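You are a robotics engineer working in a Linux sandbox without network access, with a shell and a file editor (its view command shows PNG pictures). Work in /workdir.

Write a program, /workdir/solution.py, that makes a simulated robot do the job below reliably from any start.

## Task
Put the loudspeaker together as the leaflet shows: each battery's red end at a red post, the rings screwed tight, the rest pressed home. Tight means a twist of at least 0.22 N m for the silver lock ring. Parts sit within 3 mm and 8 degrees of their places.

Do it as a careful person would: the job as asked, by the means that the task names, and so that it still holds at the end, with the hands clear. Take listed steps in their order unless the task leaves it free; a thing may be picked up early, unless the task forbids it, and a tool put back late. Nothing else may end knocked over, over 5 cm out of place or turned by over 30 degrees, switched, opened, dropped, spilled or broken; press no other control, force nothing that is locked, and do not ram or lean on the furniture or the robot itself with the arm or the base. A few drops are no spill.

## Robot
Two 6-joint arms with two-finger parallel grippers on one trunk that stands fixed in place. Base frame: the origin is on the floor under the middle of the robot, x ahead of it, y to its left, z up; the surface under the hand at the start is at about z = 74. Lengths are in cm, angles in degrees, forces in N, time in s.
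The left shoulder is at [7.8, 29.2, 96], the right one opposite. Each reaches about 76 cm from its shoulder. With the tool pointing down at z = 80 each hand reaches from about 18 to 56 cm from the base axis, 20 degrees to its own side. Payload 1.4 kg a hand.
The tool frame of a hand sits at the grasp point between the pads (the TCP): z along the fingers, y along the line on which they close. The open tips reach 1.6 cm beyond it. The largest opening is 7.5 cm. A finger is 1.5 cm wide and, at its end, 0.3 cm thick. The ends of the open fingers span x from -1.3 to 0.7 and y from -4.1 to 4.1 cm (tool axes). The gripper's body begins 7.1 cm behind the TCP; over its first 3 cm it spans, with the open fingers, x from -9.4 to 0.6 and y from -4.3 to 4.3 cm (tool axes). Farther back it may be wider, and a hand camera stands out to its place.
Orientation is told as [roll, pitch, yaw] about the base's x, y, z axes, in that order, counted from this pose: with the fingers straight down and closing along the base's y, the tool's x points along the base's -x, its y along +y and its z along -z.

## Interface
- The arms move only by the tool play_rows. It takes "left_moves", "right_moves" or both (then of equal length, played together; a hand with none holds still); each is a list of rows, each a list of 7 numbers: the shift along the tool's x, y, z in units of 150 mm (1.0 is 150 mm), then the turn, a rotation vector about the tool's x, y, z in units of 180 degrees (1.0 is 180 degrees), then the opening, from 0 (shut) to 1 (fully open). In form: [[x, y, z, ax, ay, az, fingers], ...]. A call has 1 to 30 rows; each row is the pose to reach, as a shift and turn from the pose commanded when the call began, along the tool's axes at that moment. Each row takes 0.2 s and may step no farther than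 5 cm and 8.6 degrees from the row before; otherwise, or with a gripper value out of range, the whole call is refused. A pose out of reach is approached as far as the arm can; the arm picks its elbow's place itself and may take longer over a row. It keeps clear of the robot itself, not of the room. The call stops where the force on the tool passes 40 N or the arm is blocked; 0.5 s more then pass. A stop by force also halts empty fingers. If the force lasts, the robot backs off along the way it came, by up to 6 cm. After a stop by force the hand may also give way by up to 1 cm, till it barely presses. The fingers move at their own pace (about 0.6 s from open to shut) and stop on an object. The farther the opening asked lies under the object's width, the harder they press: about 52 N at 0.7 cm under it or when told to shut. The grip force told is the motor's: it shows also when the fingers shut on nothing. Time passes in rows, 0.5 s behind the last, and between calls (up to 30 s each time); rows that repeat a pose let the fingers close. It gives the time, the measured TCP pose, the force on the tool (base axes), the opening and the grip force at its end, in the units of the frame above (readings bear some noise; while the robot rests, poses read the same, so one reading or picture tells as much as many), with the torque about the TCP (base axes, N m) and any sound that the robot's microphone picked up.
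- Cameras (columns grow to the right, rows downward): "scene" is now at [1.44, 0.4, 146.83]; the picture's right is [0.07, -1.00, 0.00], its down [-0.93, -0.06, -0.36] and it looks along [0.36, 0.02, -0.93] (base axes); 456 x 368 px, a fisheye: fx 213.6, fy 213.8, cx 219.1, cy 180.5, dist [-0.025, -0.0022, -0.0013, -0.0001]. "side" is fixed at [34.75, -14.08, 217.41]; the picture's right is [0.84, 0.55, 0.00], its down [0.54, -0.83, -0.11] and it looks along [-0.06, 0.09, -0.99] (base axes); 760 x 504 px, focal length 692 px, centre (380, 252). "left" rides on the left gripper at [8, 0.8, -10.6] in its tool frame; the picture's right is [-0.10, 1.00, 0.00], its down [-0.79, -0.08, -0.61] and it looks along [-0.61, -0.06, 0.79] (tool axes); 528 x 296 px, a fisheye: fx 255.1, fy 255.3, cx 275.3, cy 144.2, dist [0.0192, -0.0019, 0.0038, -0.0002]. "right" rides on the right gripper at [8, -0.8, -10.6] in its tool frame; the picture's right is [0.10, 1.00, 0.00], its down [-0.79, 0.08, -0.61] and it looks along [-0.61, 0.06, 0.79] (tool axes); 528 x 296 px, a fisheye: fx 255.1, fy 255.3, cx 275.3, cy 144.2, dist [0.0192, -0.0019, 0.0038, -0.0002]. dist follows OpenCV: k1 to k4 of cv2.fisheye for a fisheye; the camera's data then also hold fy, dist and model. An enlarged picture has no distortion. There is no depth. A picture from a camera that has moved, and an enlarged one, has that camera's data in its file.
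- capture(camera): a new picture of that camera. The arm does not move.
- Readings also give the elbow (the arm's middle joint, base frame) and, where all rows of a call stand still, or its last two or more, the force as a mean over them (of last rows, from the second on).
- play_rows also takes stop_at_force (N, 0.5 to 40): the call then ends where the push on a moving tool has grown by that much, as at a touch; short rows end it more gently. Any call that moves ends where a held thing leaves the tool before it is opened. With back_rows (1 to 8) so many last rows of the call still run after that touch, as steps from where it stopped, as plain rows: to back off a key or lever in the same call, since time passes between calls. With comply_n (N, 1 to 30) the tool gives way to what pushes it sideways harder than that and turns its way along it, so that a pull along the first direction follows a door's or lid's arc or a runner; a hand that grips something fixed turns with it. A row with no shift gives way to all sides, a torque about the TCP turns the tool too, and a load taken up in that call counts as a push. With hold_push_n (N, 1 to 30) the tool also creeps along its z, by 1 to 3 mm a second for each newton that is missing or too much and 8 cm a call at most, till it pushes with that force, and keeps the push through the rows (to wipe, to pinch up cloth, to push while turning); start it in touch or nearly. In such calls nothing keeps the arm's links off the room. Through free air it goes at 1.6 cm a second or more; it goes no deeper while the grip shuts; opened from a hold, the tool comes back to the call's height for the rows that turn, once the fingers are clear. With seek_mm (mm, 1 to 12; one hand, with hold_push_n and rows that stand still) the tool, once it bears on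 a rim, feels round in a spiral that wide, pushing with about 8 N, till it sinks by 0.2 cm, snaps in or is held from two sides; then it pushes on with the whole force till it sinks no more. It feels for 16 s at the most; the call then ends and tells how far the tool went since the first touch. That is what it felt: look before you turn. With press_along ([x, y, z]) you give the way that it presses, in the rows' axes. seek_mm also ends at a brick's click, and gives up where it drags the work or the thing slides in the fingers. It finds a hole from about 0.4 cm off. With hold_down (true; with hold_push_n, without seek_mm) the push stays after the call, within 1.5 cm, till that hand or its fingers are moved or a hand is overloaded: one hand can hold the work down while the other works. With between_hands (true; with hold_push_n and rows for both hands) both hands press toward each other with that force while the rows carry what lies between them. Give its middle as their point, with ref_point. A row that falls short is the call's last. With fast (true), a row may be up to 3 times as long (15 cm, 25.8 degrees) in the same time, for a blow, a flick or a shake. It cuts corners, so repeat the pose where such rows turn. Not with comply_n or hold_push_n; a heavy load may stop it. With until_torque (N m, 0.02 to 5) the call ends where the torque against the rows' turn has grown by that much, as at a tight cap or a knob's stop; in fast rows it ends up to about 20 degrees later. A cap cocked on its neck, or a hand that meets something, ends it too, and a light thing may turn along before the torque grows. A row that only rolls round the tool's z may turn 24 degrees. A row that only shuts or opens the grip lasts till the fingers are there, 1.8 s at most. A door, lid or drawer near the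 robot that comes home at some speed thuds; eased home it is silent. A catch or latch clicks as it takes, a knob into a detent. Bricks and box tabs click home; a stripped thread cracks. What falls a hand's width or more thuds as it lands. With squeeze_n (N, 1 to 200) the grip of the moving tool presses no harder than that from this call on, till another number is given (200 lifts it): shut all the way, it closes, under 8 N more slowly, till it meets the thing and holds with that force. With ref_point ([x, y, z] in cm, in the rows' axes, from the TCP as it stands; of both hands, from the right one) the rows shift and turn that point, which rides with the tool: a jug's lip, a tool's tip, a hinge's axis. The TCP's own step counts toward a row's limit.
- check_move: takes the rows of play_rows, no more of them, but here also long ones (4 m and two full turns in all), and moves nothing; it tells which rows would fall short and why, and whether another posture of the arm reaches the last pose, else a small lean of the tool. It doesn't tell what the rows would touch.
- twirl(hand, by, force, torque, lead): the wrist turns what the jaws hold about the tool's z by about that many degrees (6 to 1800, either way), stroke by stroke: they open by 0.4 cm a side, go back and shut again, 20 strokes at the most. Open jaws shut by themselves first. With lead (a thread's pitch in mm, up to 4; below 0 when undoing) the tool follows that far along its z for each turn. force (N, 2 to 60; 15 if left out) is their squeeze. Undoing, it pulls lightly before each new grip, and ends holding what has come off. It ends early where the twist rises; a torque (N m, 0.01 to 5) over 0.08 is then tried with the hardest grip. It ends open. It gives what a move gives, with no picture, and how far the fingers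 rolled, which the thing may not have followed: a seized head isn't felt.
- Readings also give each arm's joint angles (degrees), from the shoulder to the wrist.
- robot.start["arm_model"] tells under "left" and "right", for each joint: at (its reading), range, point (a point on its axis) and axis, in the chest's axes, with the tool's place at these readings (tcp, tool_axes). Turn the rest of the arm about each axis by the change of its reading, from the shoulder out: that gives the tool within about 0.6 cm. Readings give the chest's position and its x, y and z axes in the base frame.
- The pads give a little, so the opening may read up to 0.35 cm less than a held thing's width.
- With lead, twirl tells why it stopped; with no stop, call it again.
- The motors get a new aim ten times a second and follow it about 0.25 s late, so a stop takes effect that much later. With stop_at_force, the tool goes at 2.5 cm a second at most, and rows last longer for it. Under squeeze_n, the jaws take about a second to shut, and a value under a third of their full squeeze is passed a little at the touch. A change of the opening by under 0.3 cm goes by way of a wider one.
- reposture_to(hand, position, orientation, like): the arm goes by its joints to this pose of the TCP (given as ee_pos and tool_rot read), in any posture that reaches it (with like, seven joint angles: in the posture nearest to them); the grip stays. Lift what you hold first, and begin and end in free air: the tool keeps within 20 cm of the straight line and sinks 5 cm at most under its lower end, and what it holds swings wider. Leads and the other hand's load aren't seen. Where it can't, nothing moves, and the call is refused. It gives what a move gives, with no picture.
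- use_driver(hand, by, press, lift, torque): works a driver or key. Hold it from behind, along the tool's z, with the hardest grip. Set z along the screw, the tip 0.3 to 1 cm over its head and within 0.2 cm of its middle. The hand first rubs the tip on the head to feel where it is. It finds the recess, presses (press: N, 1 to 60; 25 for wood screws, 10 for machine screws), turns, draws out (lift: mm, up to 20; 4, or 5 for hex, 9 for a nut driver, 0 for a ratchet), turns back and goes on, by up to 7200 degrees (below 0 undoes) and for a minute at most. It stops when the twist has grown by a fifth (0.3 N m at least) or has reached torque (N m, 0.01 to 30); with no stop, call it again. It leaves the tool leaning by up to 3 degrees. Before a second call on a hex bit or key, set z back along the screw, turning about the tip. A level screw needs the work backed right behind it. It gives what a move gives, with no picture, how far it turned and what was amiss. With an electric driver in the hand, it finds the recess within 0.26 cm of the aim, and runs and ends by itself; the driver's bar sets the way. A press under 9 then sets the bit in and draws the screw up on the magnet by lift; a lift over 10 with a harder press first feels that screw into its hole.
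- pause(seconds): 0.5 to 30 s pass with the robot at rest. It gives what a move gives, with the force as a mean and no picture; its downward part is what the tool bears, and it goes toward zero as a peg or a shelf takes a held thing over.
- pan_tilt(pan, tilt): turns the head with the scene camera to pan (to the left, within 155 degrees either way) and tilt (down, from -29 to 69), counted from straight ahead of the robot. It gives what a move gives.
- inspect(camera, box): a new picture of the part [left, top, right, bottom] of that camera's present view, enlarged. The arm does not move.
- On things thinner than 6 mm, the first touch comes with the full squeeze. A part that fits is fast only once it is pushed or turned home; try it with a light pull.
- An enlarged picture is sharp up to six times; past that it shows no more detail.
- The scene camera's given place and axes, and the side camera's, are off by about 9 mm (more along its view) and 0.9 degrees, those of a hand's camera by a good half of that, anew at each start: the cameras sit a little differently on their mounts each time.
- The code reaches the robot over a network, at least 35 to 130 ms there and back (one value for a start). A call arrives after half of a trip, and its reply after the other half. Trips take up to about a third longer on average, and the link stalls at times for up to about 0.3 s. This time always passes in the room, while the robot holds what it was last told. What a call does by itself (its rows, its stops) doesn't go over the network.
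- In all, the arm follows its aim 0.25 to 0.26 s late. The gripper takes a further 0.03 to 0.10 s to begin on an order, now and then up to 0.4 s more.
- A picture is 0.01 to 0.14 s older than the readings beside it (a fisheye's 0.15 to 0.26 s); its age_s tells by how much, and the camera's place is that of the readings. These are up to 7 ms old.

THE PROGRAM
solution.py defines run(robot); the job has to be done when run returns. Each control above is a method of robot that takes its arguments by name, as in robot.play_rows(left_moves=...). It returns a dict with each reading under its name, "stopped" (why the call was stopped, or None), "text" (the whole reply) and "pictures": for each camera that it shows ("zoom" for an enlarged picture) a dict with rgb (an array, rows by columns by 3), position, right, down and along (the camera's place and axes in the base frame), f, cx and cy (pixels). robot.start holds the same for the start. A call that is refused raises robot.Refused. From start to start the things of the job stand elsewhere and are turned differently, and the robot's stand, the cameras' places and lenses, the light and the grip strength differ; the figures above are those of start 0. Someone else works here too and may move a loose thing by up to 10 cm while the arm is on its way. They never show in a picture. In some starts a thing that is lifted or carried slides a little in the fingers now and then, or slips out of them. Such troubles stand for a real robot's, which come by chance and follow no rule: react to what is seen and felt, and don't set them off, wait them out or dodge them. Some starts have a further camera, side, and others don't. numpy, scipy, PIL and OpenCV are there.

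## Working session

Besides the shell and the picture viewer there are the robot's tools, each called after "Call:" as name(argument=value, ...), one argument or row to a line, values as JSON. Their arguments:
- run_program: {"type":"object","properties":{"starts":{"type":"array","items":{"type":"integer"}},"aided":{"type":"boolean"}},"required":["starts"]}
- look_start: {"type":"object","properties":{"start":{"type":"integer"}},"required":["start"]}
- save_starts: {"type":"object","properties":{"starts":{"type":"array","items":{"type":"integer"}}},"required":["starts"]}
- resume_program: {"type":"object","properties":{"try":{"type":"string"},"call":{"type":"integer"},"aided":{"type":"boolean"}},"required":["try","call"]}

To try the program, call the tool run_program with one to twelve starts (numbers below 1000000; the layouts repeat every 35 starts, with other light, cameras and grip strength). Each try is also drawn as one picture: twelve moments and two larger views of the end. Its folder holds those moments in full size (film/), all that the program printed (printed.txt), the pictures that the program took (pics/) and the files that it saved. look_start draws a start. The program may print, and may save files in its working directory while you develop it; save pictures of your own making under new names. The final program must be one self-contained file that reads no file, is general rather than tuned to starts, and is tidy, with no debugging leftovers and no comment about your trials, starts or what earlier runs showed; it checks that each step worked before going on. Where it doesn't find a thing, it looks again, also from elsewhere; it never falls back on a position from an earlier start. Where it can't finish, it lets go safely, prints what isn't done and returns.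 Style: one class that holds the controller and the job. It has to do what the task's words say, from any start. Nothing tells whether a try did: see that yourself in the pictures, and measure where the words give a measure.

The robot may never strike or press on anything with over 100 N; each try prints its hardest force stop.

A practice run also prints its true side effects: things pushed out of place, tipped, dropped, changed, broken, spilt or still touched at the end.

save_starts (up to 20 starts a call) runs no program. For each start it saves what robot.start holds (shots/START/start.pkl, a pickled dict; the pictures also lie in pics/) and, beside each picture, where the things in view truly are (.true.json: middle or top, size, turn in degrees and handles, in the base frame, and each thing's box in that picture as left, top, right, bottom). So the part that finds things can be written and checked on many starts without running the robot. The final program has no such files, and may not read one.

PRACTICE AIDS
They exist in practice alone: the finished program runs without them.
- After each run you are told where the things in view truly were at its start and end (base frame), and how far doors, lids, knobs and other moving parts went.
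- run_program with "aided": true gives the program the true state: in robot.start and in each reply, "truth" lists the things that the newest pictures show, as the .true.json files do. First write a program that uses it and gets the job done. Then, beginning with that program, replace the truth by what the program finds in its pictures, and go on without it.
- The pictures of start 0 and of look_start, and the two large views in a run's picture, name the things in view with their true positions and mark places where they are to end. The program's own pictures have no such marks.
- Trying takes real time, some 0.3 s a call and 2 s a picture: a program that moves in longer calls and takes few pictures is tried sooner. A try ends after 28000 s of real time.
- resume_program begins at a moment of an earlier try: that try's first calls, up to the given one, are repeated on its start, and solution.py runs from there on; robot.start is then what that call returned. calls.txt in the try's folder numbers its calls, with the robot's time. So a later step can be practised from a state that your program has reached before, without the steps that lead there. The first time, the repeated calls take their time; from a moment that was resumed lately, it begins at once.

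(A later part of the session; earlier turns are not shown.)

```bash
cd /workdir; cat src/40_survey.py src/55_survey.py
```

```text
# ---------------------------------------------------------------- recognising parts

HUES = {TEAL: (185, 22, 0.22), BLUE: (227, 16, 0.1), PURPLE: (265, 18, 0.22), RED: (2, 12, 0.38),
        ORANGE: (25, 11, 0.3), YELLOW: (48, 11, 0.42)}
CLEAREST_FIRST = 'baffle', 'battery', 'bumper', 'board', 'grille', 'woofer', 'ring', 'knob', 'tweeter', 'tube'
FLAT_KINDS = 'ring', 'grille'
PLATFORM = box_corners((5, PLATFORM_FRONT), (-44, 44), (80, PLATFORM_TOP))
STEP = 0.25
PLAN_GRID = np.stack(np.meshgrid(np.arange(12, 88, STEP), np.arange(-62, 62, STEP), [MAT + 0.4], indexing='ij'), -1)[:, :, 0]


def balance(view, case):
    """The gains that give the mat round the case its usual colour in a view."""
    spots = [(x, y, 0) for x in range(-14, 7) for y in range(-20, 21) if abs(x) > 4 or abs(y) > 13]
    pixels = project(view, apply(case, spots))[None]
    colours = sample(view.image, pixels)[sample(view.usable, pixels, 0) > 0.99]
    level = np.median(colours / colours.sum(1, keepdims=True), 0) * np.percentile(colours.sum(1), 70)
    return (PALETTE[GROUND] / level).astype(np.float32)


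def colour_maps(image, with_glare=True):
    """For each colour of the palette, where a balanced picture shows it."""
    hue, saturation, value = cv2.split(cv2.cvtColor(image, cv2.COLOR_RGB2HSV))
    maps = np.zeros((len(PALETTE),) + hue.shape, np.float32)
    for colour, (middle, half, least) in HUES.items():
        maps[colour] = (np.abs(wrap(hue - middle)) < half) & (saturation > least)
    glare = ((value - 225) / 25).clip(0, 0.7) * (saturation < 0.3)
    plain = 1 - maps.max(0) * (value > 50) * (saturation > 0.33)
    maps = np.maximum(maps, glare * with_glare)
    maps[DARK] = ((140 - value) / 40).clip(0, 1) * plain - (1 - plain) * (value > 110)
    maps[LIGHT], maps[METAL] = plain * (value / 80).clip(0, 1), plain
    return maps


def slide_colours(patch, maps, shape, pose, margin):
    """The share of a model's picture that has the right colour, for every shift of it."""
    half = shape.radius * patch.f / length(apply(pose, shape.middle) - patch.pose[:3, 3])
    steps = np.linspace(-half, half, 26)
    pixels = np.stack(np.meshgrid(steps, steps), -1).reshape(-1, 2) + project(patch, apply(pose, shape.middle))
    into = inverse(pose)
    colours = cast(shape, apply(into, patch.pose[:3, 3]), sight_lines(patch, pixels) @ into[:3, :3].T)
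    pixels, colours = pixels[colours != AIR], colours[colours != AIR]
    weights = np.where(colours == METAL, 0.3, 1) / np.sqrt(np.bincount(colours)[colours])
    return slide(maps, colours, pixels, weights / weights.sum(), margin)


def resting_poses(kind, step=None):
    """The ways in which a part can lie on a flat top, with its middle at the origin."""
    spec, shape = PARTS[kind], shape_of(kind)
    lies = [turn(X, tilt) for tilt in spec.rests] + [turn(Y, 90)] * (len(spec.spins) == 2)
    return [turn(Z, bearing) @ lie @ shift(-shape.middle) for lie in lies
            for bearing in range(0, 360 if abs(lie[2, 2]) < 0.99 else 360 // len(spec.spins),
                                 step or min(15, int(45 / shape.radius)))]


def nearest_rest(kind, pose):
    """The resting pose that is turned least from a pose."""
    return min(resting_poses(kind, 5), key=lambda rest: deviation(kind, rest, pose)[2])


def tilted(kind, pose, axis, degrees):
    return motion_about(apply(pose, shape_of(kind).middle), np.r_[0, 0, 0, unit(axis) * np.radians(degrees)]) @ pose


def leanings(kind, pose, degrees):
    return [tilted(kind, pose, turn(Z, bearing)[:3, 0], degrees) for bearing in range(0, 360, 90)]


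def turned_over(kind, pose):
    return tilted(kind, pose, pose[:3, 0], 180)


def grounded(kind, pose, heights, direction=-Z):
    """The pose moved along a direction as far as the part can go without sinking into a height map."""
    poses = np.array([shift(direction * distance) @ pose for distance in np.arange(7, -9, -0.04)])
    points = shape_of(kind).points
    return poses[(gaps(heights, poses, points[::len(points) // 600 + 1]) > -0.02).argmax()]


def on_even_ground(kind, pose, heights):
    specks = apply(pose, shape_of(kind).specks)
    return np.ptp(heights[cells_of(specks[:, None] + 0.7 * np.array([X, -X, Y, -Y]))]) < 0.3


def may_lean(kind, pose, heights):
    """A part may lean where the ground is uneven, unless it is small and stands on an end."""
    return not on_even_ground(kind, pose, heights) and (shape_of(kind).radius > 2.1 or abs(pose[2, 2]) < 0.8)


def lying_spread(kind, pose, heights, doubt):
    """The covariance of a resting part's pose: even ground fixes its height and its tilt."""
    tilt = 8 if may_lean(kind, pose, heights) else 1.5
    return covariance((doubt, doubt, 0.04) if on_even_ground(kind, pose, heights) else max(doubt, 0.5), (tilt, tilt, 5))


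def part_edges(kind, pose, others, backdrop=GROUND):
    """The edge source of a part at about this pose among other things."""
    shape, middle = shape_of(kind), apply(pose, shape_of(kind).middle)
    screens = [(shape_of(t.kind), inverse(pose) @ t.pose) for t in others
               if length(middle_of(t) - middle) < shape_of(t.kind).radius + shape.radius + 1]
    return edge_source([(shape, np.eye(4))], screens, backdrop)


def barred(things, origins, directions):
    """Which rays meet one of the things."""
    met = np.zeros(len(directions), bool)
    for thing in things:
        into = inverse(thing.pose)
        met |= cast(shape_of(thing.kind), apply(into, origins), directions @ into[:3, :3].T) != AIR
    return met


def hidden_share(thing, others, eye):
    points = apply(thing.pose, shape_of(thing.kind).specks)
    return barred(others, points, unit(eye - points)).mean()


def covered(view, things, depth):
    """Where in a view the robot's platform stands in the way, or one of the things nearer than `depth`."""
    rows, columns = view.usable.shape
    grid = np.stack(np.meshgrid(np.arange(4, columns, 8), np.arange(4, rows, 8)), -1)
    eye, lines = view.pose[:3, 3], sight_lines(view, grid.reshape(-1, 2))
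    distance = (PLATFORM_TOP - eye[2]) / np.minimum(lines[:, 2], -1e-3)
    hidden = (distance > 0) & (eye[0] + distance * lines[:, 0] < PLATFORM_FRONT + 0.3)
    hidden |= barred(things, eye + depth * lines, -lines)
    hidden = ndimage.binary_dilation(hidden.reshape(grid.shape[:2]))
    return cv2.resize(hidden.astype(np.float32), (columns, rows))


def evidence(view, kind, pose, others):
    """The length of edge that speaks for a pose at close sight, less what speaks against it."""
    fit = fit_pose(view, part_edges(kind, pose, others), pose, covariance(0.05, 0.5), 0.05, shape_of(kind).middle)
    return (fit.support - 0.25) * fit.length - 6 * oddness(kind, pose)


def bumper_reversed(view, pose):
    """Tells whether a bumper's slot, and the seam near its closed end, show it to lie the other way round."""
    eye = apply(inverse(pose), view.pose[:3, 3])
    end = 3.2 * (eye[2] > 1.6)

    def colours(points, first, last):
        pixels = project(view, apply(pose, np.linspace(points + first * X, points + last * X, 40, axis=1)))
        seen = sample(view.usable, pixels, 0)[..., None] > 0.99
        return np.where(seen, sample(contrast_image(view, 0.75), pixels), np.nan).mean(1)

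    def seam(height):
        grey = colours(np.outer(height + np.arange(-0.27, 0.28, 0.02), Z) + 0.8 * np.sign(eye[1]) * Y, -2.2, 2.2).mean(1)
        return (np.minimum(grey[:-10], grey[10:]) - grey[5:-5]).max().clip(0, 0.12)

    across = np.outer(np.arange(-0.4, 0.41, 0.04), Y) + end * Z
    middle, rims = colours(across, -1.5, 1.5), [colours(across, 2.1 * side, 2.5 * side) for side in (1, -1)]
    slot = np.linalg.norm(middle - np.array(rims), axis=2).min(0).max()
    by_slot = np.clip((slot - 0.35) / 0.1, -2, 4) * (1 if end else -1) * (abs(unit(eye - end * Z)[2]) > 0.25)
    by_seam = (seam(0.5) - seam(2.7)) / 0.04 * (abs(unit(eye)[1]) > 0.2)
    return np.nansum([by_slot, by_seam]) > 1


def hardly_seen(kind, fit):
    return fit.length < 1.8 * shape_of(kind).radius


def judged(view, kind, fit):
    """A fit whose merit also counts the share of the right colours and how much of the part is in sight."""
    shape = shape_of(kind)
    patch = look_at(view, apply(fit.pose, shape.middle), shape.radius + 0.3, shape.radius / 30)
    maps = np.where(patch.usable > 0.99, colour_maps(patch.image), 0.5)
    fit.colour = float(slide_colours(patch, maps, shape, fit.pose, 0)[0, 0])
    fit.merit += 0.5 * (fit.colour - 1) - 0.3 * max(0.0, 0.6 - fit.share)
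    fit.merit -= 0.3 * max(0.0, 1 - fit.length / min(5 * shape.radius, 15))
    return fit


def likely_poses(view, kind, poses, doubt, others, count):
    """The few unlike poses that match a picture best, each swung about the camera by up to `doubt` cm."""
    shape, eye = shape_of(kind), view.pose[:3, 3]
    step = 0.06 + shape.radius / 80
    patch = look_at(view, apply(poses[0], shape.middle), shape.radius + doubt + 1, step)
    edges, margin = edge_maps(patch), int(doubt / step)
    colours = np.where(patch.usable > 0.99, colour_maps(patch.image), np.float32(0.3))
    found = []
    for pose in poses:
        scores = slide_edges(patch, edges, moved_edges(part_edges(kind, pose, others), pose, eye), margin)
        scores += 0.3 * slide_colours(patch, colours, shape, pose, margin)
        row, column = np.unravel_index(scores.argmax(), scores.shape)
        line = sight_lines(patch, patch.centre + [column - margin, row - margin])
        found.append((scores.max(), shift(eye) @ swing(patch.pose[:3, 2], line) @ shift(-eye) @ pose))
    kept = []
    for _, pose in sorted(found, key=lambda item: -item[0]):
        new_rest = all(abs(pose[2, 2] - other[2, 2]) > 0.2 for other in kept)
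        if new_rest or (len(kept) < count and all(apart(pose, other)[1] > 25 for other in kept)):
            kept.append(pose)
    return kept


def oddness(kind, pose):
    """What it counts against a pose that the part is not in its usual attitude."""
    degrees = abs(angle(pose[:3, 2], Z) - PARTS[kind].rests[0])
    return 0.05 * round(degrees / 100 + 0.1) + 0.15 * (kind in FLAT_KINDS and 40 < degrees < 140)


def recognise(view, kind, point, doubt, heights, others):
    """The best fit of a part that rests somewhere near a point."""
    shape, sight = shape_of(kind), unit(point - view.pose[:3, 3])

    def refined(pose, tilt, enough=0.0):
        pose, spread = grounded(kind, pose, heights, sight), covariance(0.4, (tilt, tilt, 8))
        fit = best_fit(view, part_edges(kind, pose, others), [pose], spread, 0.25, shape.middle, pose, enough)
        fit.pose, fit.tilt = grounded(kind, fit.pose, heights, sight), tilt
        fit.merit -= oddness(kind, fit.pose)
        return judged(view, kind, fit)

    poses = [shift(point) @ pose for pose in resting_poses(kind)]
    fits = [refined(pose, 1.5) for pose in likely_poses(view, kind, poses, doubt, others, 3)]
    for fit in sorted(fits, key=lambda fit: -fit.merit)[:2]:
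        if fit.merit > 0.25 and may_lean(kind, fit.pose, heights):
            leaning = likely_poses(view, kind, leanings(kind, fit.pose, min(20, 70 / shape.radius)), 0.6, others, 2)
            fits += [refined(pose, 10) for pose in [fit.pose, *leaning]]
    fits += [refined(fit.pose, fit.tilt, 0.85) for fit in sorted(fits, key=lambda fit: -fit.merit)[:2] if fit.merit > 0.45]
    return max(fits, key=lambda fit: fit.merit)


def inset(view, point):
    """How far a point lies inside a picture, in pixels."""
    pixel = project(view, point)
    return np.minimum(pixel, np.array(view.usable.shape[::-1]) - pixel).min(-1)


def plan_view(views):
    """The bench as seen from straight above, and where it is in view."""
    image, best = np.zeros(PLAN_GRID.shape, np.float32), np.zeros(PLAN_GRID.shape[:2])
    for view in views:
        pixels = project(view, PLAN_GRID)
        merit = inset(view, PLAN_GRID) * (sample(view.usable, pixels, 0) > 0.99)
        image[merit > best] = sample(cv2.GaussianBlur(view.image, (0, 0), 0.8), pixels)[merit > best]
        best = np.maximum(best, merit)
    return image, best > 0


def peaks(values, radius, count):
    """The points of the plan view at which values form the clearest spots of about this radius."""
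    sigma = 0.6 * radius / STEP
    xx, yy, xy = (ndimage.gaussian_filter(values.astype(np.float32), sigma, order) for order in ((2, 0), (0, 2), (1, 1)))
    spots = -(xx + yy) / 2 - 0.9 * np.hypot((xx - yy) / 2, xy)
    tops = np.argwhere((spots == ndimage.maximum_filter(spots, int(3 * sigma))) & (spots > 0.03 * spots.max()))
    return [PLAN_GRID[tuple(top)] for top in tops[np.argsort(-spots[tuple(tops.T)])][:count]]


def likely_places(views, kind, allowed):
    """Where the part's colours show, or for a colourless part, where there are curved edges."""
    image, seen = plan_view(views)
    marks = PARTS[kind].marks
    if marks:
        values = sum(colour_maps(image, False)[mark].clip(0) * (0.3 if mark == DARK else 1) for mark in marks)
        values = ndimage.median_filter(values, min(9, int(0.55 * shape_of(kind).radius / STEP)))
    else:
        values = np.sqrt(cv2.cornerMinEigenVal(contrast_scale(image).mean(2), 5).clip(0))
        seen = ndimage.binary_erosion(seen, iterations=4)
    return peaks(values * seen * allowed, 0.7 * shape_of(kind).radius, 10)


def leaflet_foot(views, case):
    """The frame, x pointing away, of the dark line on which the leaflet leans behind the case."""
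    grey = contrast_scale(plan_view(views)[0]).mean(2)
    ridge = np.minimum(np.roll(grey, 3, 0), np.roll(grey, -3, 0)) - grey
    yaws = np.arange(-15, 15.1, 0.5)
    lines = [case @ shift(x, 0, 0) @ turn(Z, yaw) for x in np.arange(10, 26, STEP) for yaw in yaws]

    def darkness(lines, spots):
        points = np.array([apply(line, np.outer(spots, Y)) for line in lines])
        return sample(ridge, ((points - PLAN_GRID[0, 0]) / STEP)[..., 1::-1])

    strength = np.percentile(darkness(lines, np.arange(-12, 12.1)), 35, axis=1)
    near = (strength >= 0.6 * strength.max()).argmax()
    line = lines[near + strength[near:near + 3 * len(yaws)].argmax()]
    lines = [line @ shift(0, y, 0) for y in range(-14, 15)]
    return lines[darkness(lines, np.arange(-LEAFLET, LEAFLET)).clip(0, strength.max()).mean(1).argmax()]


def ground_map(case, leaflet):
    """Heights of the table and of what is fixed round the jig: mat, part stands, trays and leaflet."""
    cells = np.stack(np.meshgrid(*map(np.arange, MAP_SIZE), indexing='ij'), -1)
    points = np.dstack([(cells + 0.5) * CELL + MAP_CORNER, np.zeros(MAP_SIZE)])
    x, y, _ = np.moveaxis(apply(inverse(case), points), -1, 0)
    ground = np.full(MAP_SIZE, TABLE, np.float32)
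    for (near, far), (inner, outer), top in FIXTURES:
        ground[(x > near) & (x < far) & (np.abs(y) >= inner) & (np.abs(y) < outer)] = MAT + top
    behind, aside, _ = np.moveaxis(apply(inverse(leaflet), points), -1, 0)
    return np.maximum(ground, (TABLE + (3 * behind + 1).clip(0, 30)) * (np.abs(aside) < LEAFLET + 1.5)).astype(np.float32)

    # ------------------------------------------------------------ looking with the head

    def head_view(self, point, radius):
        """An enlarged picture round a point, with the robot's own platform masked."""
        head = self.head
        local = apply(inverse(head.correction @ view_of(head.lens).pose), point)
        box = zoom_box(head.lens, local, radius / length(local), 76)
        view = view_of(self.robot.inspect(camera='scene', box=box)['pictures']['zoom'])
        view.image *= head.gains
        view.pose = head.correction @ view.pose
        mask_convex(view, [PLATFORM], 6)
        return view

    def find_case(self):
        """Finds the case, and corrects the head camera so that the case stands level on the mat."""
        self.note(self.robot.pan_tilt(pan=0, tilt=60))
        lens = self.robot.capture(camera='scene')['pictures']['scene']
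        self.head = head = Record(lens=lens, correction=np.eye(4), gains=np.ones(3, np.float32))
        image, seen = plan_view([self.head_view((50, 0, MAT), 36)])
        dark = seen & (image.max(2) < 0.55 * np.median(image.max(2)[seen]))
        edges_at = edge_source([(shape_of('case'), np.eye(4))])
        for point in peaks(cv2.blur(dark.astype(np.float32), (int(22 / STEP), int(6 / STEP))), 3, 3):
            view, middle = self.head_view(point, 16), shift(point[0], point[1], MAT)
            guesses = [middle @ shift(0, 0, rise) @ turn(Z, yaw) for rise in (0, -2, 2) for yaw in range(-12, 13, 2)]
            spread = covariance((3, 3, 1.5), (0.9, 0.9, 6))
            fit = max((fit_pose(view, edges_at, guess, spread, 0.35, prior=middle) for guess in
                       search_pose(view, edges_at, guesses, (0, 0, 0), 13, 4, 0.15)[:4]), key=lambda fit: fit.merit)
            if fit.support > 0.65:
                pose = shift(*fit.pose[:2, 3], MAT) @ turn(Z, heading(fit.pose[:3, 0]))
                head.correction, head.gains = pose @ inverse(fit.pose), balance(view, fit.pose)
                self.case = new_thing('case', pose)
                self.things = [self.case]
                return
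        raise Setback('the case is not found')

    def bench_views(self):
        return [self.head_view(apply(self.case.pose, (-6, y, 0)), 21) for y in (-30, 0, 30)]

    def missing(self, kind):
        return len(PARTS[kind].seats) - sum(thing.kind == kind for thing in self.things)

    def doubts(self, kind, place):
        """How often in this step a part was sought in vain at a place."""
        return sum(name == kind and length(point - place) < 2 for name, point in self.doubted)

    def on_bench(self, points):
        """Which points lie where a part can be."""
        ahead, aside, up = np.moveaxis(apply(inverse(self.case.pose), points), -1, 0)
        return (self.ground[cells_of(points)] < MAT + 4) & (ahead > TABLE_EDGE) & (np.abs(aside) < 48) & (up < 9)

    def search(self, views, kind, on_case=False):
        """Fits of the parts of a kind that some views show on the bench or on the case."""
        shape, heights = shape_of(kind), self.resting_heights()
        views = [seen_from(view, view.pose) for view in views]
        screens = [thing for thing in self.seated() if on_case and thing.kind != kind]
        for view in views:
            mask_convex(view, [apply(thing.pose, shape_of(thing.kind).specks) for thing in self.things
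                               if not any(thing is screen for screen in screens)], 2)
        if on_case:
            places = apply(self.case.pose, [(0, y, 3.5) for y in np.arange(-10.5, 11, 3.5)])
        else:
            places = likely_places(views, kind, self.on_bench(PLAN_GRID))
        fits = []
        for rank, place in enumerate(places):
            view = max(views, key=lambda view: inset(view, place))
            if inset(view, place) > 0 and sum(fit.merit > 0.78 for fit in fits) < self.missing(kind):
                fit = recognise(view, kind, place, 2.8 if on_case else 1.0 + 0.4 * shape.radius, heights, screens)
                fit.middle = apply(fit.pose, shape.middle)
                fit.merit -= (0.08 if on_case else 0.015 * max(0, rank - 1)) + 0.6 * max(0.0, 0.45 - fit.share)
                doubts = self.doubts(kind, fit.middle)
                fit.merit = max(fit.merit - 0.17 * doubts, 0.61 * (fit.merit > 0.76 and doubts < 3))
                fit.merit *= self.on_bench(fit.middle) and not self.done(kind, fit.pose, 1.6)
                twins = [other for other in fits if length(other.middle - fit.middle) < 2]
                fits = [other for other in fits if length(other.middle - fit.middle) >= 2]
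                fits.append(max([fit, *twins], key=lambda fit: fit.merit))
        return fits

    def adopt(self, kind, fits, least=0.5, doubt=0.22):
        """Adds the best of some fits to the known things."""
        for fit in sorted(fits, key=lambda fit: -fit.merit)[:self.missing(kind)]:
            if fit.merit > least:
                self.things.append(new_thing(kind, fit.pose, lying_spread(kind, fit.pose, self.resting_heights(), doubt)))

    def search_bench(self, views, kinds=CLEAREST_FIRST, wanted=None):
        """Finds the missing parts on the bench; a wanted kind that may have been dropped also on the case."""
        for kind in kinds:
            if self.missing(kind):
                fits = self.search(views, kind)
                if kind in self.handled & {wanted}:
                    fits += self.search([self.head_view(self.case.pose[:3, 3], 15)], kind, on_case=True)
                self.adopt(kind, fits)

    def still_there(self, views, thing):
        view = max(views, key=lambda view: inset(view, middle_of(thing)))
        edges_at = part_edges(thing.kind, thing.pose, [self.case])
        fit = fit_pose(view, edges_at, thing.pose, covariance(0.15, 2), 0.2, shape_of(thing.kind).middle)
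        return judged(view, thing.kind, fit).merit > 0.6

    def out_of_sight(self, eye, thing):
        """Tells whether the assembly hides much of a loose part of which nothing has cast doubt."""
        return (self.from_case(thing)[0] > 3 and hidden_share(thing, self.seated(), eye) > 0.35
                and not self.doubts(thing.kind, middle_of(thing)))

    def survey(self, wanted):
        """Looks anew at where the loose parts lie, and ever harder for a wanted kind."""
        views = self.bench_views()
        kept = [thing for thing in self.things if thing.seated or self.out_of_sight(views[0].pose[:3, 3], thing)]
        self.things = kept + [thing for thing in self.things if all(thing is not other for other in kept)
                              and thing.kind != wanted and self.still_there(views, thing)]
        self.search_bench(views, wanted=wanted)
        if not self.loose(wanted):
            self.things = kept
            self.search_bench(views, (wanted, *CLEAREST_FIRST))
        self.remap()
        if not self.loose(wanted):
            self.search_with_hands(wanted)
        if not self.loose(wanted):
            self.doubted = []

    def search_with_hands(self, kind):
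        """Looks for a part from the arms' side, where the head may not see it."""
        for arm in self.arms:
            self.engage(arm)
            side = SIDES[arm.name]
            for ahead, aside in (-18, 30), (-18, 8), (0, 4), (2, 24):
                point = apply(self.case.pose, (ahead, aside * side, 0))
                bearing, tilt = heading(point - [6, 30 * side, 0]), np.interp(point[0], (27, 45, 60), (0, 28, 40))
                place = max(point[0] - 3, 27 + arm.errors[BASE][0]), point[1], MAT + 15
                with suppress(Stopped):
                    self.travel(arm, self.raised(arm, shift(place) @ tool_attitude(bearing / 2, tilt), 0))
                view = self.hand_view(arm, point, 20)
                view.pose = true_tool(arm) @ arm.mount
                self.adopt(kind, self.search([view], kind, ahead == 0 and kind in self.handled), 0.58, 0.7)
                if self.loose(kind):
                    self.remap()
                    return

    def forget(self, thing):
        self.things = [other for other in self.things if other is not thing]

    def seated(self):
        return [thing for thing in self.things if thing.seated]

    def loose(self, kind):
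        return [thing for thing in self.things if thing.kind == kind and not thing.seated]

    def from_case(self, thing):
        return apply(inverse(self.case.pose), middle_of(thing))

    def on_case(self, kind):
        return [thing for thing in self.loose(kind) if np.all(np.abs(self.from_case(thing)[:2]) < [3, 12.5])]

    def battery_seat(self, view, seat):
        """A battery's seat, turned so that its red end points to the bay's red post."""
        middle = apply(seat, shape_of('battery').middle)
        red = colour_maps(view.image, False)[RED]
        post = box_corners((-0.4, 0.4), (-0.15, 0.15), (0.0, 0.5))
        ahead, behind = (sample(red, project(view, middle + way * 3.4 * seat[:3, 2] + filled(post, 0.1))[None]).mean()
                         for way in (1, -1))
        return seat if ahead >= behind else shift(middle) @ turn(Z, 180) @ shift(-middle) @ seat

    def resting_heights(self):
        """The heights of the bench and the assembly, without their narrow ridges."""
        heights = self.ground.copy()
        for thing in self.seated():
            points = apply(thing.pose, shape_of(thing.kind).skin)
            np.maximum.at(heights, cells_of(points), points[:, 2])
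        return -widened(-heights, 0.25)
```

```bash
cd /workdir; cat src/35_planning.py src/28_arm.py
```

```text
# ---------------------------------------------------------------- heights and clearance

CELL = 0.125
MAP_CORNER, MAP_SIZE = np.array([0.0, -70.0]), (760, 1120)
MARGINS = (0.04, 0.15, 0.3, 0.6, 1.2, 2.4)
CROWDING = (np.inf, 3.0, 1.0, 0.4, 0.15, 0.0)
PLATFORM_FRONT, PLATFORM_TOP = 16.9, 85.4


def cells_of(points):
    cell = ((points[..., :2] - MAP_CORNER) / CELL).astype(np.int32)
    return cell[..., 0].clip(0, MAP_SIZE[0] - 1), cell[..., 1].clip(0, MAP_SIZE[1] - 1)


def widened(heights, radius):
    size = 2 * int(round(radius / CELL)) + 1
    return cv2.dilate(heights, cv2.getStructuringElement(cv2.MORPH_ELLIPSE, (size, size)))


def relief(ground, things):
    """Height maps of the ground with the things on it, one for each margin of safety."""
    sure, loose = ground.copy(), np.zeros_like(ground)
    for thing in things:
        points = apply(thing.pose, shape_of(thing.kind).skin)
        np.maximum.at(sure if thing.seated else loose, cells_of(points), points[:, 2])
    heights = np.maximum(sure, widened(loose, 0.25))
    return np.array([widened(heights, margin) + np.float32(margin) for margin in MARGINS])


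def gaps(heights, tools, points):
    """The least height of points, carried by each of a stack of tool poses, over a height map."""
    spots = np.einsum('nij,pj->npi', tools[:, :3, :3].astype(np.float32), points.astype(np.float32), optimize=True)
    spots += tools[:, None, :3, 3].astype(np.float32)
    return (spots[..., 2] - heights[cells_of(spots)]).min(1)


def crowding_cost(arm, maps, tools, narrow, wide):
    """How close the hand comes to anything at each pose; infinite where it would touch."""
    cost = np.zeros(len(tools))
    for points, spare in zip(hand_points(arm, narrow, wide), (0, 2)):
        near = np.flatnonzero(np.isfinite(cost))
        for level in range(4 - spare // 2, -1, -1):
            near = near[gaps(maps[level + spare], tools[near], points) < 0] if len(near) else near
            cost[near] += CROWDING[level]
    return cost


def body_clearances(hand, tools):
    """How far a hand keeps from the robot's platform, its trunk and its own shoulder."""
    x, y, z = np.moveaxis(tools[..., :3, :3] @ HAND_CORNERS.T + tools[..., :3, 3:], -2, 0)
    platform = np.maximum(x - PLATFORM_FRONT, z - PLATFORM_TOP - 0.6)
    return np.array([platform, x - 5, np.hypot(x - 6, y - 30 * SIDES[hand]) - 7]).min(-1)


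def posture_cost(arm, tools):
    """How awkward each of a stack of tool poses is for an arm; infinite where it is out of reach."""
    true = solve_joints(arm.name, shift(-arm.errors[BASE]) @ tools)
    read = true - joint_errors(arm, true)
    room = np.minimum(read - JOINT_LOW, JOINT_HIGH - read)
    room[:, 2] = np.minimum(room[:, 2], true[:, 2] - JOINT_LOW[2])
    cost = np.sum((1 - room / [12, 12, 35, 12, 12, 25]).clip(0) ** 2 * [2, 2, 4, 2, 2, 2], -1)
    lean = np.degrees(np.arcsin(-tools[:, 2, 0].clip(-1, 1)))
    cost += ((lean - 12) / 22) ** 2 + (tools[:, 2, 1] / 0.3) ** 2 + ((12 - room[:, 2]) / 4).clip(0) ** 2
    cost[(room.min(-1) < 2) | (tools[:, 2, 2] > -0.45)] = np.inf
    near = np.flatnonzero(np.isfinite(cost) & (tools[:, 0, 3] < 42))
    clearance = np.minimum(body_clearances(arm.name, forward(arm.name, read[near])),
                           body_clearances(arm.name, tools[near]) + 1).min(0)
    cost[near] += np.where(clearance < 0.8, np.inf, np.interp(clearance, (0.8, 2.4, 4.5), (9, 1.5, 0)))
    return cost


def way_out(tools):
    """The direction in which the jaws leave a thing: as nearly upward as their faces allow."""
    closing = tools[..., :3, 1]
    return unit(Z - closing * closing[..., 2:])


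def blindness_cost(arm, maps, tools, above):
    """How deep the line from the camera, in the poses above, to the grasp runs through things or the platform."""
    eyes, aims = (above @ arm.mount)[:, :3, 3], tools[:, :3, 3] + tools[:, :3, 2]
    lines = aims + np.linspace(0.08, 0.95, 15)[:, None, None] * (eyes - aims)
    in_platform = np.minimum(PLATFORM_FRONT + 0.5 - lines[..., 0], PLATFORM_TOP - lines[..., 2])
    return 2.5 * np.maximum(maps[0][cells_of(lines)] - lines[..., 2], in_platform).max(0).clip(0, 2)


def mishap_cost(arm, tools):
    """What counts against poses like those in which the arm has met a setback in this step."""
    cost = np.zeros(len(tools))
    for pose in arm.mishaps:
        unlikeness = 3 - np.sum(tools[:, :3, :3] * pose[:3, :3], (1, 2))
        cost += 4 * np.exp(-unlikeness / 0.19) * (np.linalg.norm(tools[:, :3, 3] - pose[:3, 3], axis=1) < 7)
    return cost


def stance_cost(arm, maps, tools, width, spare, fine=False):
    """The cost of working at each tool pose with the jaws `spare` wider than a thing.

    Fine work also shuns a straight elbow, with which small moves go astray.
    """
    above = tools.copy()
    above[:, :3, 3] += 2.5 * way_out(tools)
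    cost = np.maximum(posture_cost(arm, tools), posture_cost(arm, above))
    able = np.flatnonzero(np.isfinite(cost))
    cost[able] += crowding_cost(arm, maps, tools[able], width, min(width + spare, 7.5))
    able = np.flatnonzero(np.isfinite(cost))
    cost[able] += blindness_cost(arm, maps, tools[able], above[able]) + mishap_cost(arm, tools[able])
    if fine:
        elbows = solve_joints(arm.name, shift(-arm.errors[BASE]) @ tools[able])[:, 2]
        cost[able] += ((-42 - elbows) / 9).clip(0) ** 2
    return cost


def end_on_cost(arm, kind, grasps):
    """What counts against grasps in which the camera looks along a small part's axis and so cannot see it tilt."""
    sights = unit(shape_of(kind).middle - (grasps.tools @ arm.mount)[:, :3, 3])
    return 4 * (1 - np.degrees(np.arccos(np.abs(sights[:, 2]))) / 32).clip(0) * (shape_of(kind).radius < 3.7)


def lip_cost(kind, grasps):
    """What counts against grasps so deep that the fingertips land on the rim of the part's recess."""
    tips = gripper_points(4.7, 4.7)[0]
    lowest = (grasps.tools[:, 2, :3] @ tips.T).min(1) + grasps.tools[:, 2, 3]
    return np.interp(PARTS[kind].lip - lowest, (0, 0.12, 0.3), (0, 4, 12))


# ---------------------------------------------------------------- grasps

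FINGERTIP = np.array([0.45, 0, 1.6])
ROLLS = 0, -8, 8, -16, 16, -24, 24
ATTITUDES = np.array([tool_attitude(*angles) for angles in product(range(-120, 121, 10), range(0, 61, 5), ROLLS)])
ODD_ATTITUDES = np.array([tool_attitude(*angles) for angles in product(range(-180, 180, 10), range(-40, 41, 5), ROLLS)]
                         + [tool_attitude(yaw, tilt) @ turn(Z, spin) for yaw, tilt, spin
                            in product(range(-72, 73, 6), range(44, 60, 3), range(-48, 49, 8))])


@lru_cache(None)
def grasps_of(kind):
    """Ways to hold a part: tool poses in its frame, with their widths and costs."""
    specks = shape_of(kind).specks
    tools, widths, costs = [], [], []
    for pinch in PARTS[kind].holds:
        across, along = pinch.reach
        patch = np.array([(x, 0, z) for x in np.linspace(-across, across, 15 if across else 1)
                          for z in np.linspace(-along, along, 15)])
        for swung in range(-180, 180, 6 if len(pinch.frames) < 3 else 9):
            attitude = turn(Y, swung) @ TOOL_DOWN
            for tool, cost in pinches(attitude, patch, pinch.reach):
                for frame in pinch.frames:
                    local = apply(inverse(frame @ tool), specks)
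                    beside = np.abs(local[:, 1]) - pinch.width / 2
                    if not np.any((beside > 0.08) & (beside < 2) & (depth_in_finger(local) > -0.15)):
                        tools.append(frame @ tool)
                        widths.append(pinch.width)
                        costs.append(1.5 * (cost + pinch.cost))
    return Record(tools=np.array(tools), widths=np.array(widths), costs=np.array(costs), rough=False)


def pinches(attitude, patch, reach):
    """Places of the tool, at one attitude, at which the pads cover enough of a patch."""
    found = {}
    for down in (Z, -Z, X, -X):
        ahead = -down @ attitude[:3, 2]
        if ahead < 0.55:
            continue
        aside = np.cross(Y, down)
        tip = attitude[:3, :3] @ [0.05 - 0.45 * down @ attitude[:3, 0], 0, 1.6]
        half, broad = np.abs(down)[[0, 2]] @ reach, np.abs(aside)[[0, 2]] @ reach
        for offset in (0,) if broad < 1 else (0, broad - 0.6, 0.6 - broad):
            for depth in (0.3, 0.45, 0.6, 0.8, 1.1, 1.5):
                tool = shift(down * (half - depth) + aside * offset - tip) @ attitude
                local = apply(inverse(tool), patch)
                inside = depth_in_finger(local) * (local[:, 0] > -1.0)
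                if inside.max() > 0.15 and depth < 2 * half + 0.85:
                    span = length(np.ptp(local[inside > 0.05], axis=0))
                    cost = 0.12 / inside.max() ** 2 * 0.5 + 0.5 / (span + 0.1) + 0.2 * abs(offset)
                    found[depth, offset, tuple(down)] = tool, cost
    return found.values()


def facing_axes(kind, closings):
    """For directions in a part's frame, the nearest ones along which jaws lie flat on it."""
    sideways = closings * [1, 1, 0]
    if len(PARTS[kind].spins) < 3:
        sideways *= np.abs(sideways) == np.abs(sideways).max(-1, keepdims=True)
    endwise = np.abs(closings[..., 2:]) > np.linalg.norm(sideways, axis=-1, keepdims=True)
    return unit(np.where(endwise, closings * Z, sideways))


def rough_grasps(arm, thing):
    """Grasps with the jaws askew to a part, for one that lies where no square grasp reaches."""
    shape = shape_of(thing.kind)
    size, top = shape.high - shape.low, apply(thing.pose, shape.points)[:, 2].max()
    lengthwise = np.eye(3)[size.argmax()] * (size.max() - np.median(size)) / 2
    aims = apply(thing.pose, shape.middle + np.outer((0, -1, 1), lengthwise))
    aims = np.vstack([aims, np.maximum(aims, [-np.inf, -np.inf, top - 0.55])])
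    tools = np.vstack([shift(aim) @ ODD_ATTITUDES @ shift(-0.1, 0, -1.3) for aim in aims])
    costs = np.repeat([6, 7, 7, 7.5, 8.5, 8.5], len(ODD_ATTITUDES))
    postures, tools = posture_cost(arm, tools), inverse(thing.pose) @ tools
    closings = tools[:, :3, 1]
    skew = np.degrees(np.arccos(np.sum(closings * facing_axes(thing.kind, closings), 1).clip(0, 1)))
    costs = costs + (skew / 16) ** 2
    best = np.argsort(postures + costs)[:min(3000, np.isfinite(postures).sum())]
    tools, costs = tools[best], costs[best]
    local = np.einsum('nji,npj->npi', tools[:, :3, :3], shape.specks - tools[:, None, :3, 3])
    sides = np.where(depth_in_finger(local) > -0.25, local[..., 1], np.nan)
    low, high = np.fmin.reduce(sides, 1), np.fmax.reduce(sides, 1)
    tools[:, :3, 3] += tools[:, :3, 1] * (low + high)[:, None] / 2
    fits = high - low < 6.2
    return Record(tools=tools[fits], widths=np.ceil(5 * (high - low)[fits]) / 5, costs=costs[fits], rough=True)


def squared(kind, grip):
    """The pose of a part in the hand once the jaws have turned it square to them."""
    face = grip[:3, :3] @ facing_axes(kind, grip[1, :3])
    grip = shift(Z) @ swing(face, Y) @ shift(-Z) @ grip
    return shift(0, -apply(grip, shape_of(kind).middle)[1], 0) @ grip


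# ---------------------------------------------------------------- seating

HANDY_SPOTS = [(33, 0), (44, 0), (34, 20), (34, -20), (46, 20), (46, -20)]
RESTING_UNDER = {'baffle': 'board', 'ring': 'woofer'}
DETOUR = 12.0
PATIENCE = 4500.0
NUDGES = [(0, 0), (0, 0), (0.13, 0), (-0.13, 0), (0, 0.1), (0, -0.1)]
SCREW_STEP, THREAD, TIGHT = 8, 730, 0.34


def open_way(grasps, costs):
    """A way that leaves it for later where the part is laid down."""
    return Record(grasps=grasps, costs=costs, poses=[None] * len(costs), final=np.zeros(len(costs), bool))


def rough_way(arm, thing):
    grasps = rough_grasps(arm, thing)
    return open_way(grasps, np.full(len(grasps.tools), 7.0))


def wiggles(force):
    """Rows of sideways force and of twist that work a caught part into its seat."""
    steps = np.arange(24)
    sways = np.c_[np.cos(steps * np.pi / 4), np.sin(steps * np.pi / 4), 0.08 * np.sin(steps * np.pi / 4)]
    return [*(force * sways * np.minimum((steps + 5) / 21, 1)[:, None]), (0, 0, 0), (0, 0, 0)]


def deviation(kind, pose, seat):
    """How far a part is beside its seat and over it, and by how many degrees it is turned."""
    middle = shape_of(kind).middle
    off = apply(pose, middle) - apply(seat, middle)
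    spins = PARTS[kind].spins
    degrees = angle(pose[:3, 2], seat[:3, 2]) if len(spins) > 2 else min(apart(pose, spun)[1] for spun in seat @ spins)
    return length(off[:2]), off[2], degrees


def nearly_seated(kind, pose, seat):
    aside, high, degrees = deviation(kind, pose, seat)
    return aside < 0.6 and high < max(PARTS[kind].entry, 0.5) and degrees < 15


# ---------------------------------------------------------------- the arms

SIDES = {'left': 1, 'right': -1}
TOOL_DOWN = np.diag([-1.0, 1, -1, 1])
WRIST = np.array([-4.4, 0, -16.63])
LINKS = [((6, 0, 96), Z), ((2, 0, 0), Y), ((0, 0, 26.4), Y), ((24.5, 0, 6), Y), ((0, 0, -7.4), X), ((0, 0, 0), Z)]
JOINT_LOW = np.array([-100, -80, -68, -176, -86, -116])
JOINT_HIGH = np.array([100, 110, 80, -4, 86, 116])
JOINT_STOPS = np.array([(-140, -87, -87, -177.6, -87.6, -117.6), (140, 117, 84.5, -2.4, 87.6, 117.6)])


def joint_frames(hand, joints):
    """The frame behind each joint, and last the tool's, for one set of angles or a stack of them."""
    pose, frames = shift(0, 30 * SIDES[hand], 0), []
    for (link, axis), joint in zip(LINKS, np.radians(joints).T):
        cross = np.zeros((4, 4))
        cross[:3, :3] = np.cross(np.eye(3), axis)
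        pose = pose @ (shift(link) + np.multiply.outer(np.sin(joint), cross)
                       + np.multiply.outer(1 - np.cos(joint), cross @ cross))
        frames.append(pose)
    return frames + [pose @ TOOL_DOWN @ shift(-WRIST)]


def forward(hand, joints):
    return joint_frames(hand, joints)[-1]


def solve_joints(hand, tools):
    """Joint angles for a tool pose or a stack of them; the elbow reads too straight where out of reach."""
    wrist = tools[..., :3, 3] + tools[..., :3, :3] @ WRIST - [6, 30 * SIDES[hand], 96]
    pan = np.arctan2(wrist[..., 1], wrist[..., 0])
    axes, cos, sin = tools[..., :3, :3] * [-1, 1, -1], np.cos(pan)[..., None], np.sin(pan)[..., None]
    out, across = cos * axes[..., 0, :] + sin * axes[..., 1, :], cos * axes[..., 1, :] - sin * axes[..., 0, :]
    pitch = np.arctan2(out[..., 2], axes[..., 2, 2])
    roll, spin = -np.arcsin(across[..., 2].clip(-1, 1)), np.arctan2(across[..., 0], across[..., 1])
    x = np.hypot(wrist[..., 0], wrist[..., 1]) - 2 + 7.4 * np.sin(pitch)
    z = wrist[..., 2] + 7.4 * np.cos(pitch)
    upper, fore = 26.4, np.hypot(24.5, 6)
    bend = np.arccos(((x * x + z * z - upper ** 2 - fore ** 2) / (2 * upper * fore)).clip(-1, 1))
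    shoulder = np.arctan2(x, z) - np.arctan2(fore * np.sin(bend), upper + fore * np.cos(bend))
    elbow = bend - np.arctan2(24.5, 6)
    return np.degrees(np.stack([pan, shoulder, elbow, pitch - shoulder - elbow, roll, spin], -1))


def read_joints(reply, hand):
    """The joint angles of a reply, refined by the tool's place, which is told more finely."""
    told, side = reply[hand + '_joint angles'], SIDES[hand]
    joints = np.array([-side * told[0], told[1], told[3] - 90, told[4] - 90, side * (told[5] - 90), side * told[6]])
    point = forward(hand, joints)[:3, 3]
    effects = np.radians(jacobian(hand, joints, point)[:3])
    return joints + effects.T @ np.linalg.solve(effects @ effects.T + 0.01 * np.eye(3), reply[hand + '_ee_pos'] - point)


def tool_attitude(yaw, tilt, roll=0.0):
    """The tool facing `yaw`, its fingers swung forward by `tilt` from straight down."""
    return turn(Z, yaw) @ turn(Y, -tilt) @ turn(X, roll) @ TOOL_DOWN


# What is unknown about an arm: joint offsets, sag under its weight, the place of its base, and a
# remainder (shift and turn of the tool) that holds only near the present posture.
OFFSET, SAG, BASE, REMAINDER = slice(0, 6), slice(6, 12), slice(12, 15), slice(15, 21)
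ERROR_SPREAD = np.r_[0.8, 0.7, 0.8, 3, 1.8, 3, 0, 0.5, 0.5, 1, 1, 0.5, 1.4, 1.4, 0.4, [0.16] * 3, [0.008] * 3]
STIFFNESS = np.radians([80, 80, 80, 10, 10, 10])
GIVE = 0.03  # cm a newton that a pushing tool reads lower than it is
MOST_WOUND = 11.0  # degrees by which a pushing tool may trail its command for long
LEARNING = np.array([0.4, 0.3, 0.3, 0.7, 0.7, 0.7])
RUN_UP = np.array([0.3, 0.85, 0.6, 0.65, 0.65, 0.65])


def burden(joints):
    """The weight that each joint bears, in rough shares."""
    shoulder, elbow, pitch = np.radians(np.cumsum(joints[..., 1:4], -1)).T
    roll, spin = np.radians(joints[..., 4:]).T
    return np.array([0 * spin, np.sin(shoulder), np.cos(elbow), -np.sin(pitch), -np.sin(roll) * np.cos(pitch),
                     np.sin(pitch) * np.sin(spin)]).T


def friction(joints):
    """How far each joint trails its command."""
    return np.array([0.28, 0.6, 0.5, 0.55, 0.5, 0.5]) + np.array([0, 1.0, 0.25, 0, 0, 0]) * np.abs(burden(joints))


def joint_errors(arm, joints):
    return arm.errors[OFFSET] + arm.errors[SAG] * burden(joints)


def true_joints(arm):
    return arm.joints + joint_errors(arm, arm.joints)


def true_tool(arm):
    tool = shift(arm.errors[BASE]) @ forward(arm.name, true_joints(arm))
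    return motion_about(tool[:3, 3], arm.errors[REMAINDER]) @ tool


def true_joints_for(arm, tool):
    return solve_joints(arm.name, shift(-arm.errors[BASE]) @ motion_about(tool[:3, 3], -arm.errors[REMAINDER]) @ tool)


def read_joints_for(arm, tool):
    true = true_joints_for(arm, tool)
    return true - joint_errors(arm, true - joint_errors(arm, true - arm.errors[OFFSET]))


def swung_up(arm, tool, height):
    """The pose from which the shoulder alone lowers the tool by `height` to `tool`."""
    motion = jacobian(arm.name, true_joints_for(arm, tool), tool[:3, 3] - arm.errors[BASE])[:, 1]
    return motion_about(tool[:3, 3], motion * height / motion[2]) @ tool


def jacobian(hand, joints, point):
    """Shift of a point on the tool (cm) and the tool's turn for each radian of each joint."""
    frames = joint_frames(hand, joints)
    axes = [frame[:3, :3] @ axis for frame, (_, axis) in zip(frames, LINKS)]
    return np.array([np.r_[np.cross(axis, point - frame[:3, 3]), axis] for frame, axis in zip(frames, axes)]).T


def joint_effects(arm, point):
    return np.radians(jacobian(arm.name, true_joints(arm), point - arm.errors[BASE]))


def wind_up(effects, force, torque=0.0):
    """By how much the soft joints must be led to give a force, and a torque about the vertical."""
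    return np.degrees(np.r_[np.array(force) / 100, 0, 0, torque] @ effects) / STIFFNESS


def error_effects(arm, point):
    """How each of an arm's errors shifts and turns the hand about a point."""
    per_degree = joint_effects(arm, point)
    remainder = np.eye(6)
    remainder[:3, 3:] = np.cross(np.eye(3), point - true_tool(arm)[:3, 3]).T
    return np.hstack([per_degree, per_degree * burden(arm.joints), np.eye(6, 3), remainder])


def fewest_joints(effects, miss):
    """Joint steps that remove most of a miss (in tolerances), leaving coarse or needless joints alone."""
    scatter = np.array([0.07, 0.2, 0.35, 0.06, 0.06, 0.08])
    best = np.inf, None
    for choice in range(1, 64):
        used = (choice >> np.arange(6)) % 2 == 1
        step = np.zeros(6)
        step[used] = np.linalg.solve(effects[:, used].T @ effects[:, used] + 0.15 * np.eye(used.sum()),
                                     effects[:, used].T @ miss)
        cost = length(miss - effects @ step) ** 2 + length(effects * scatter * used) ** 2 * 0.5
        best = min(best, (cost + 0.15 * step @ step + 0.03 * used.sum(), step), key=lambda item: item[0])
    return best[1]
```

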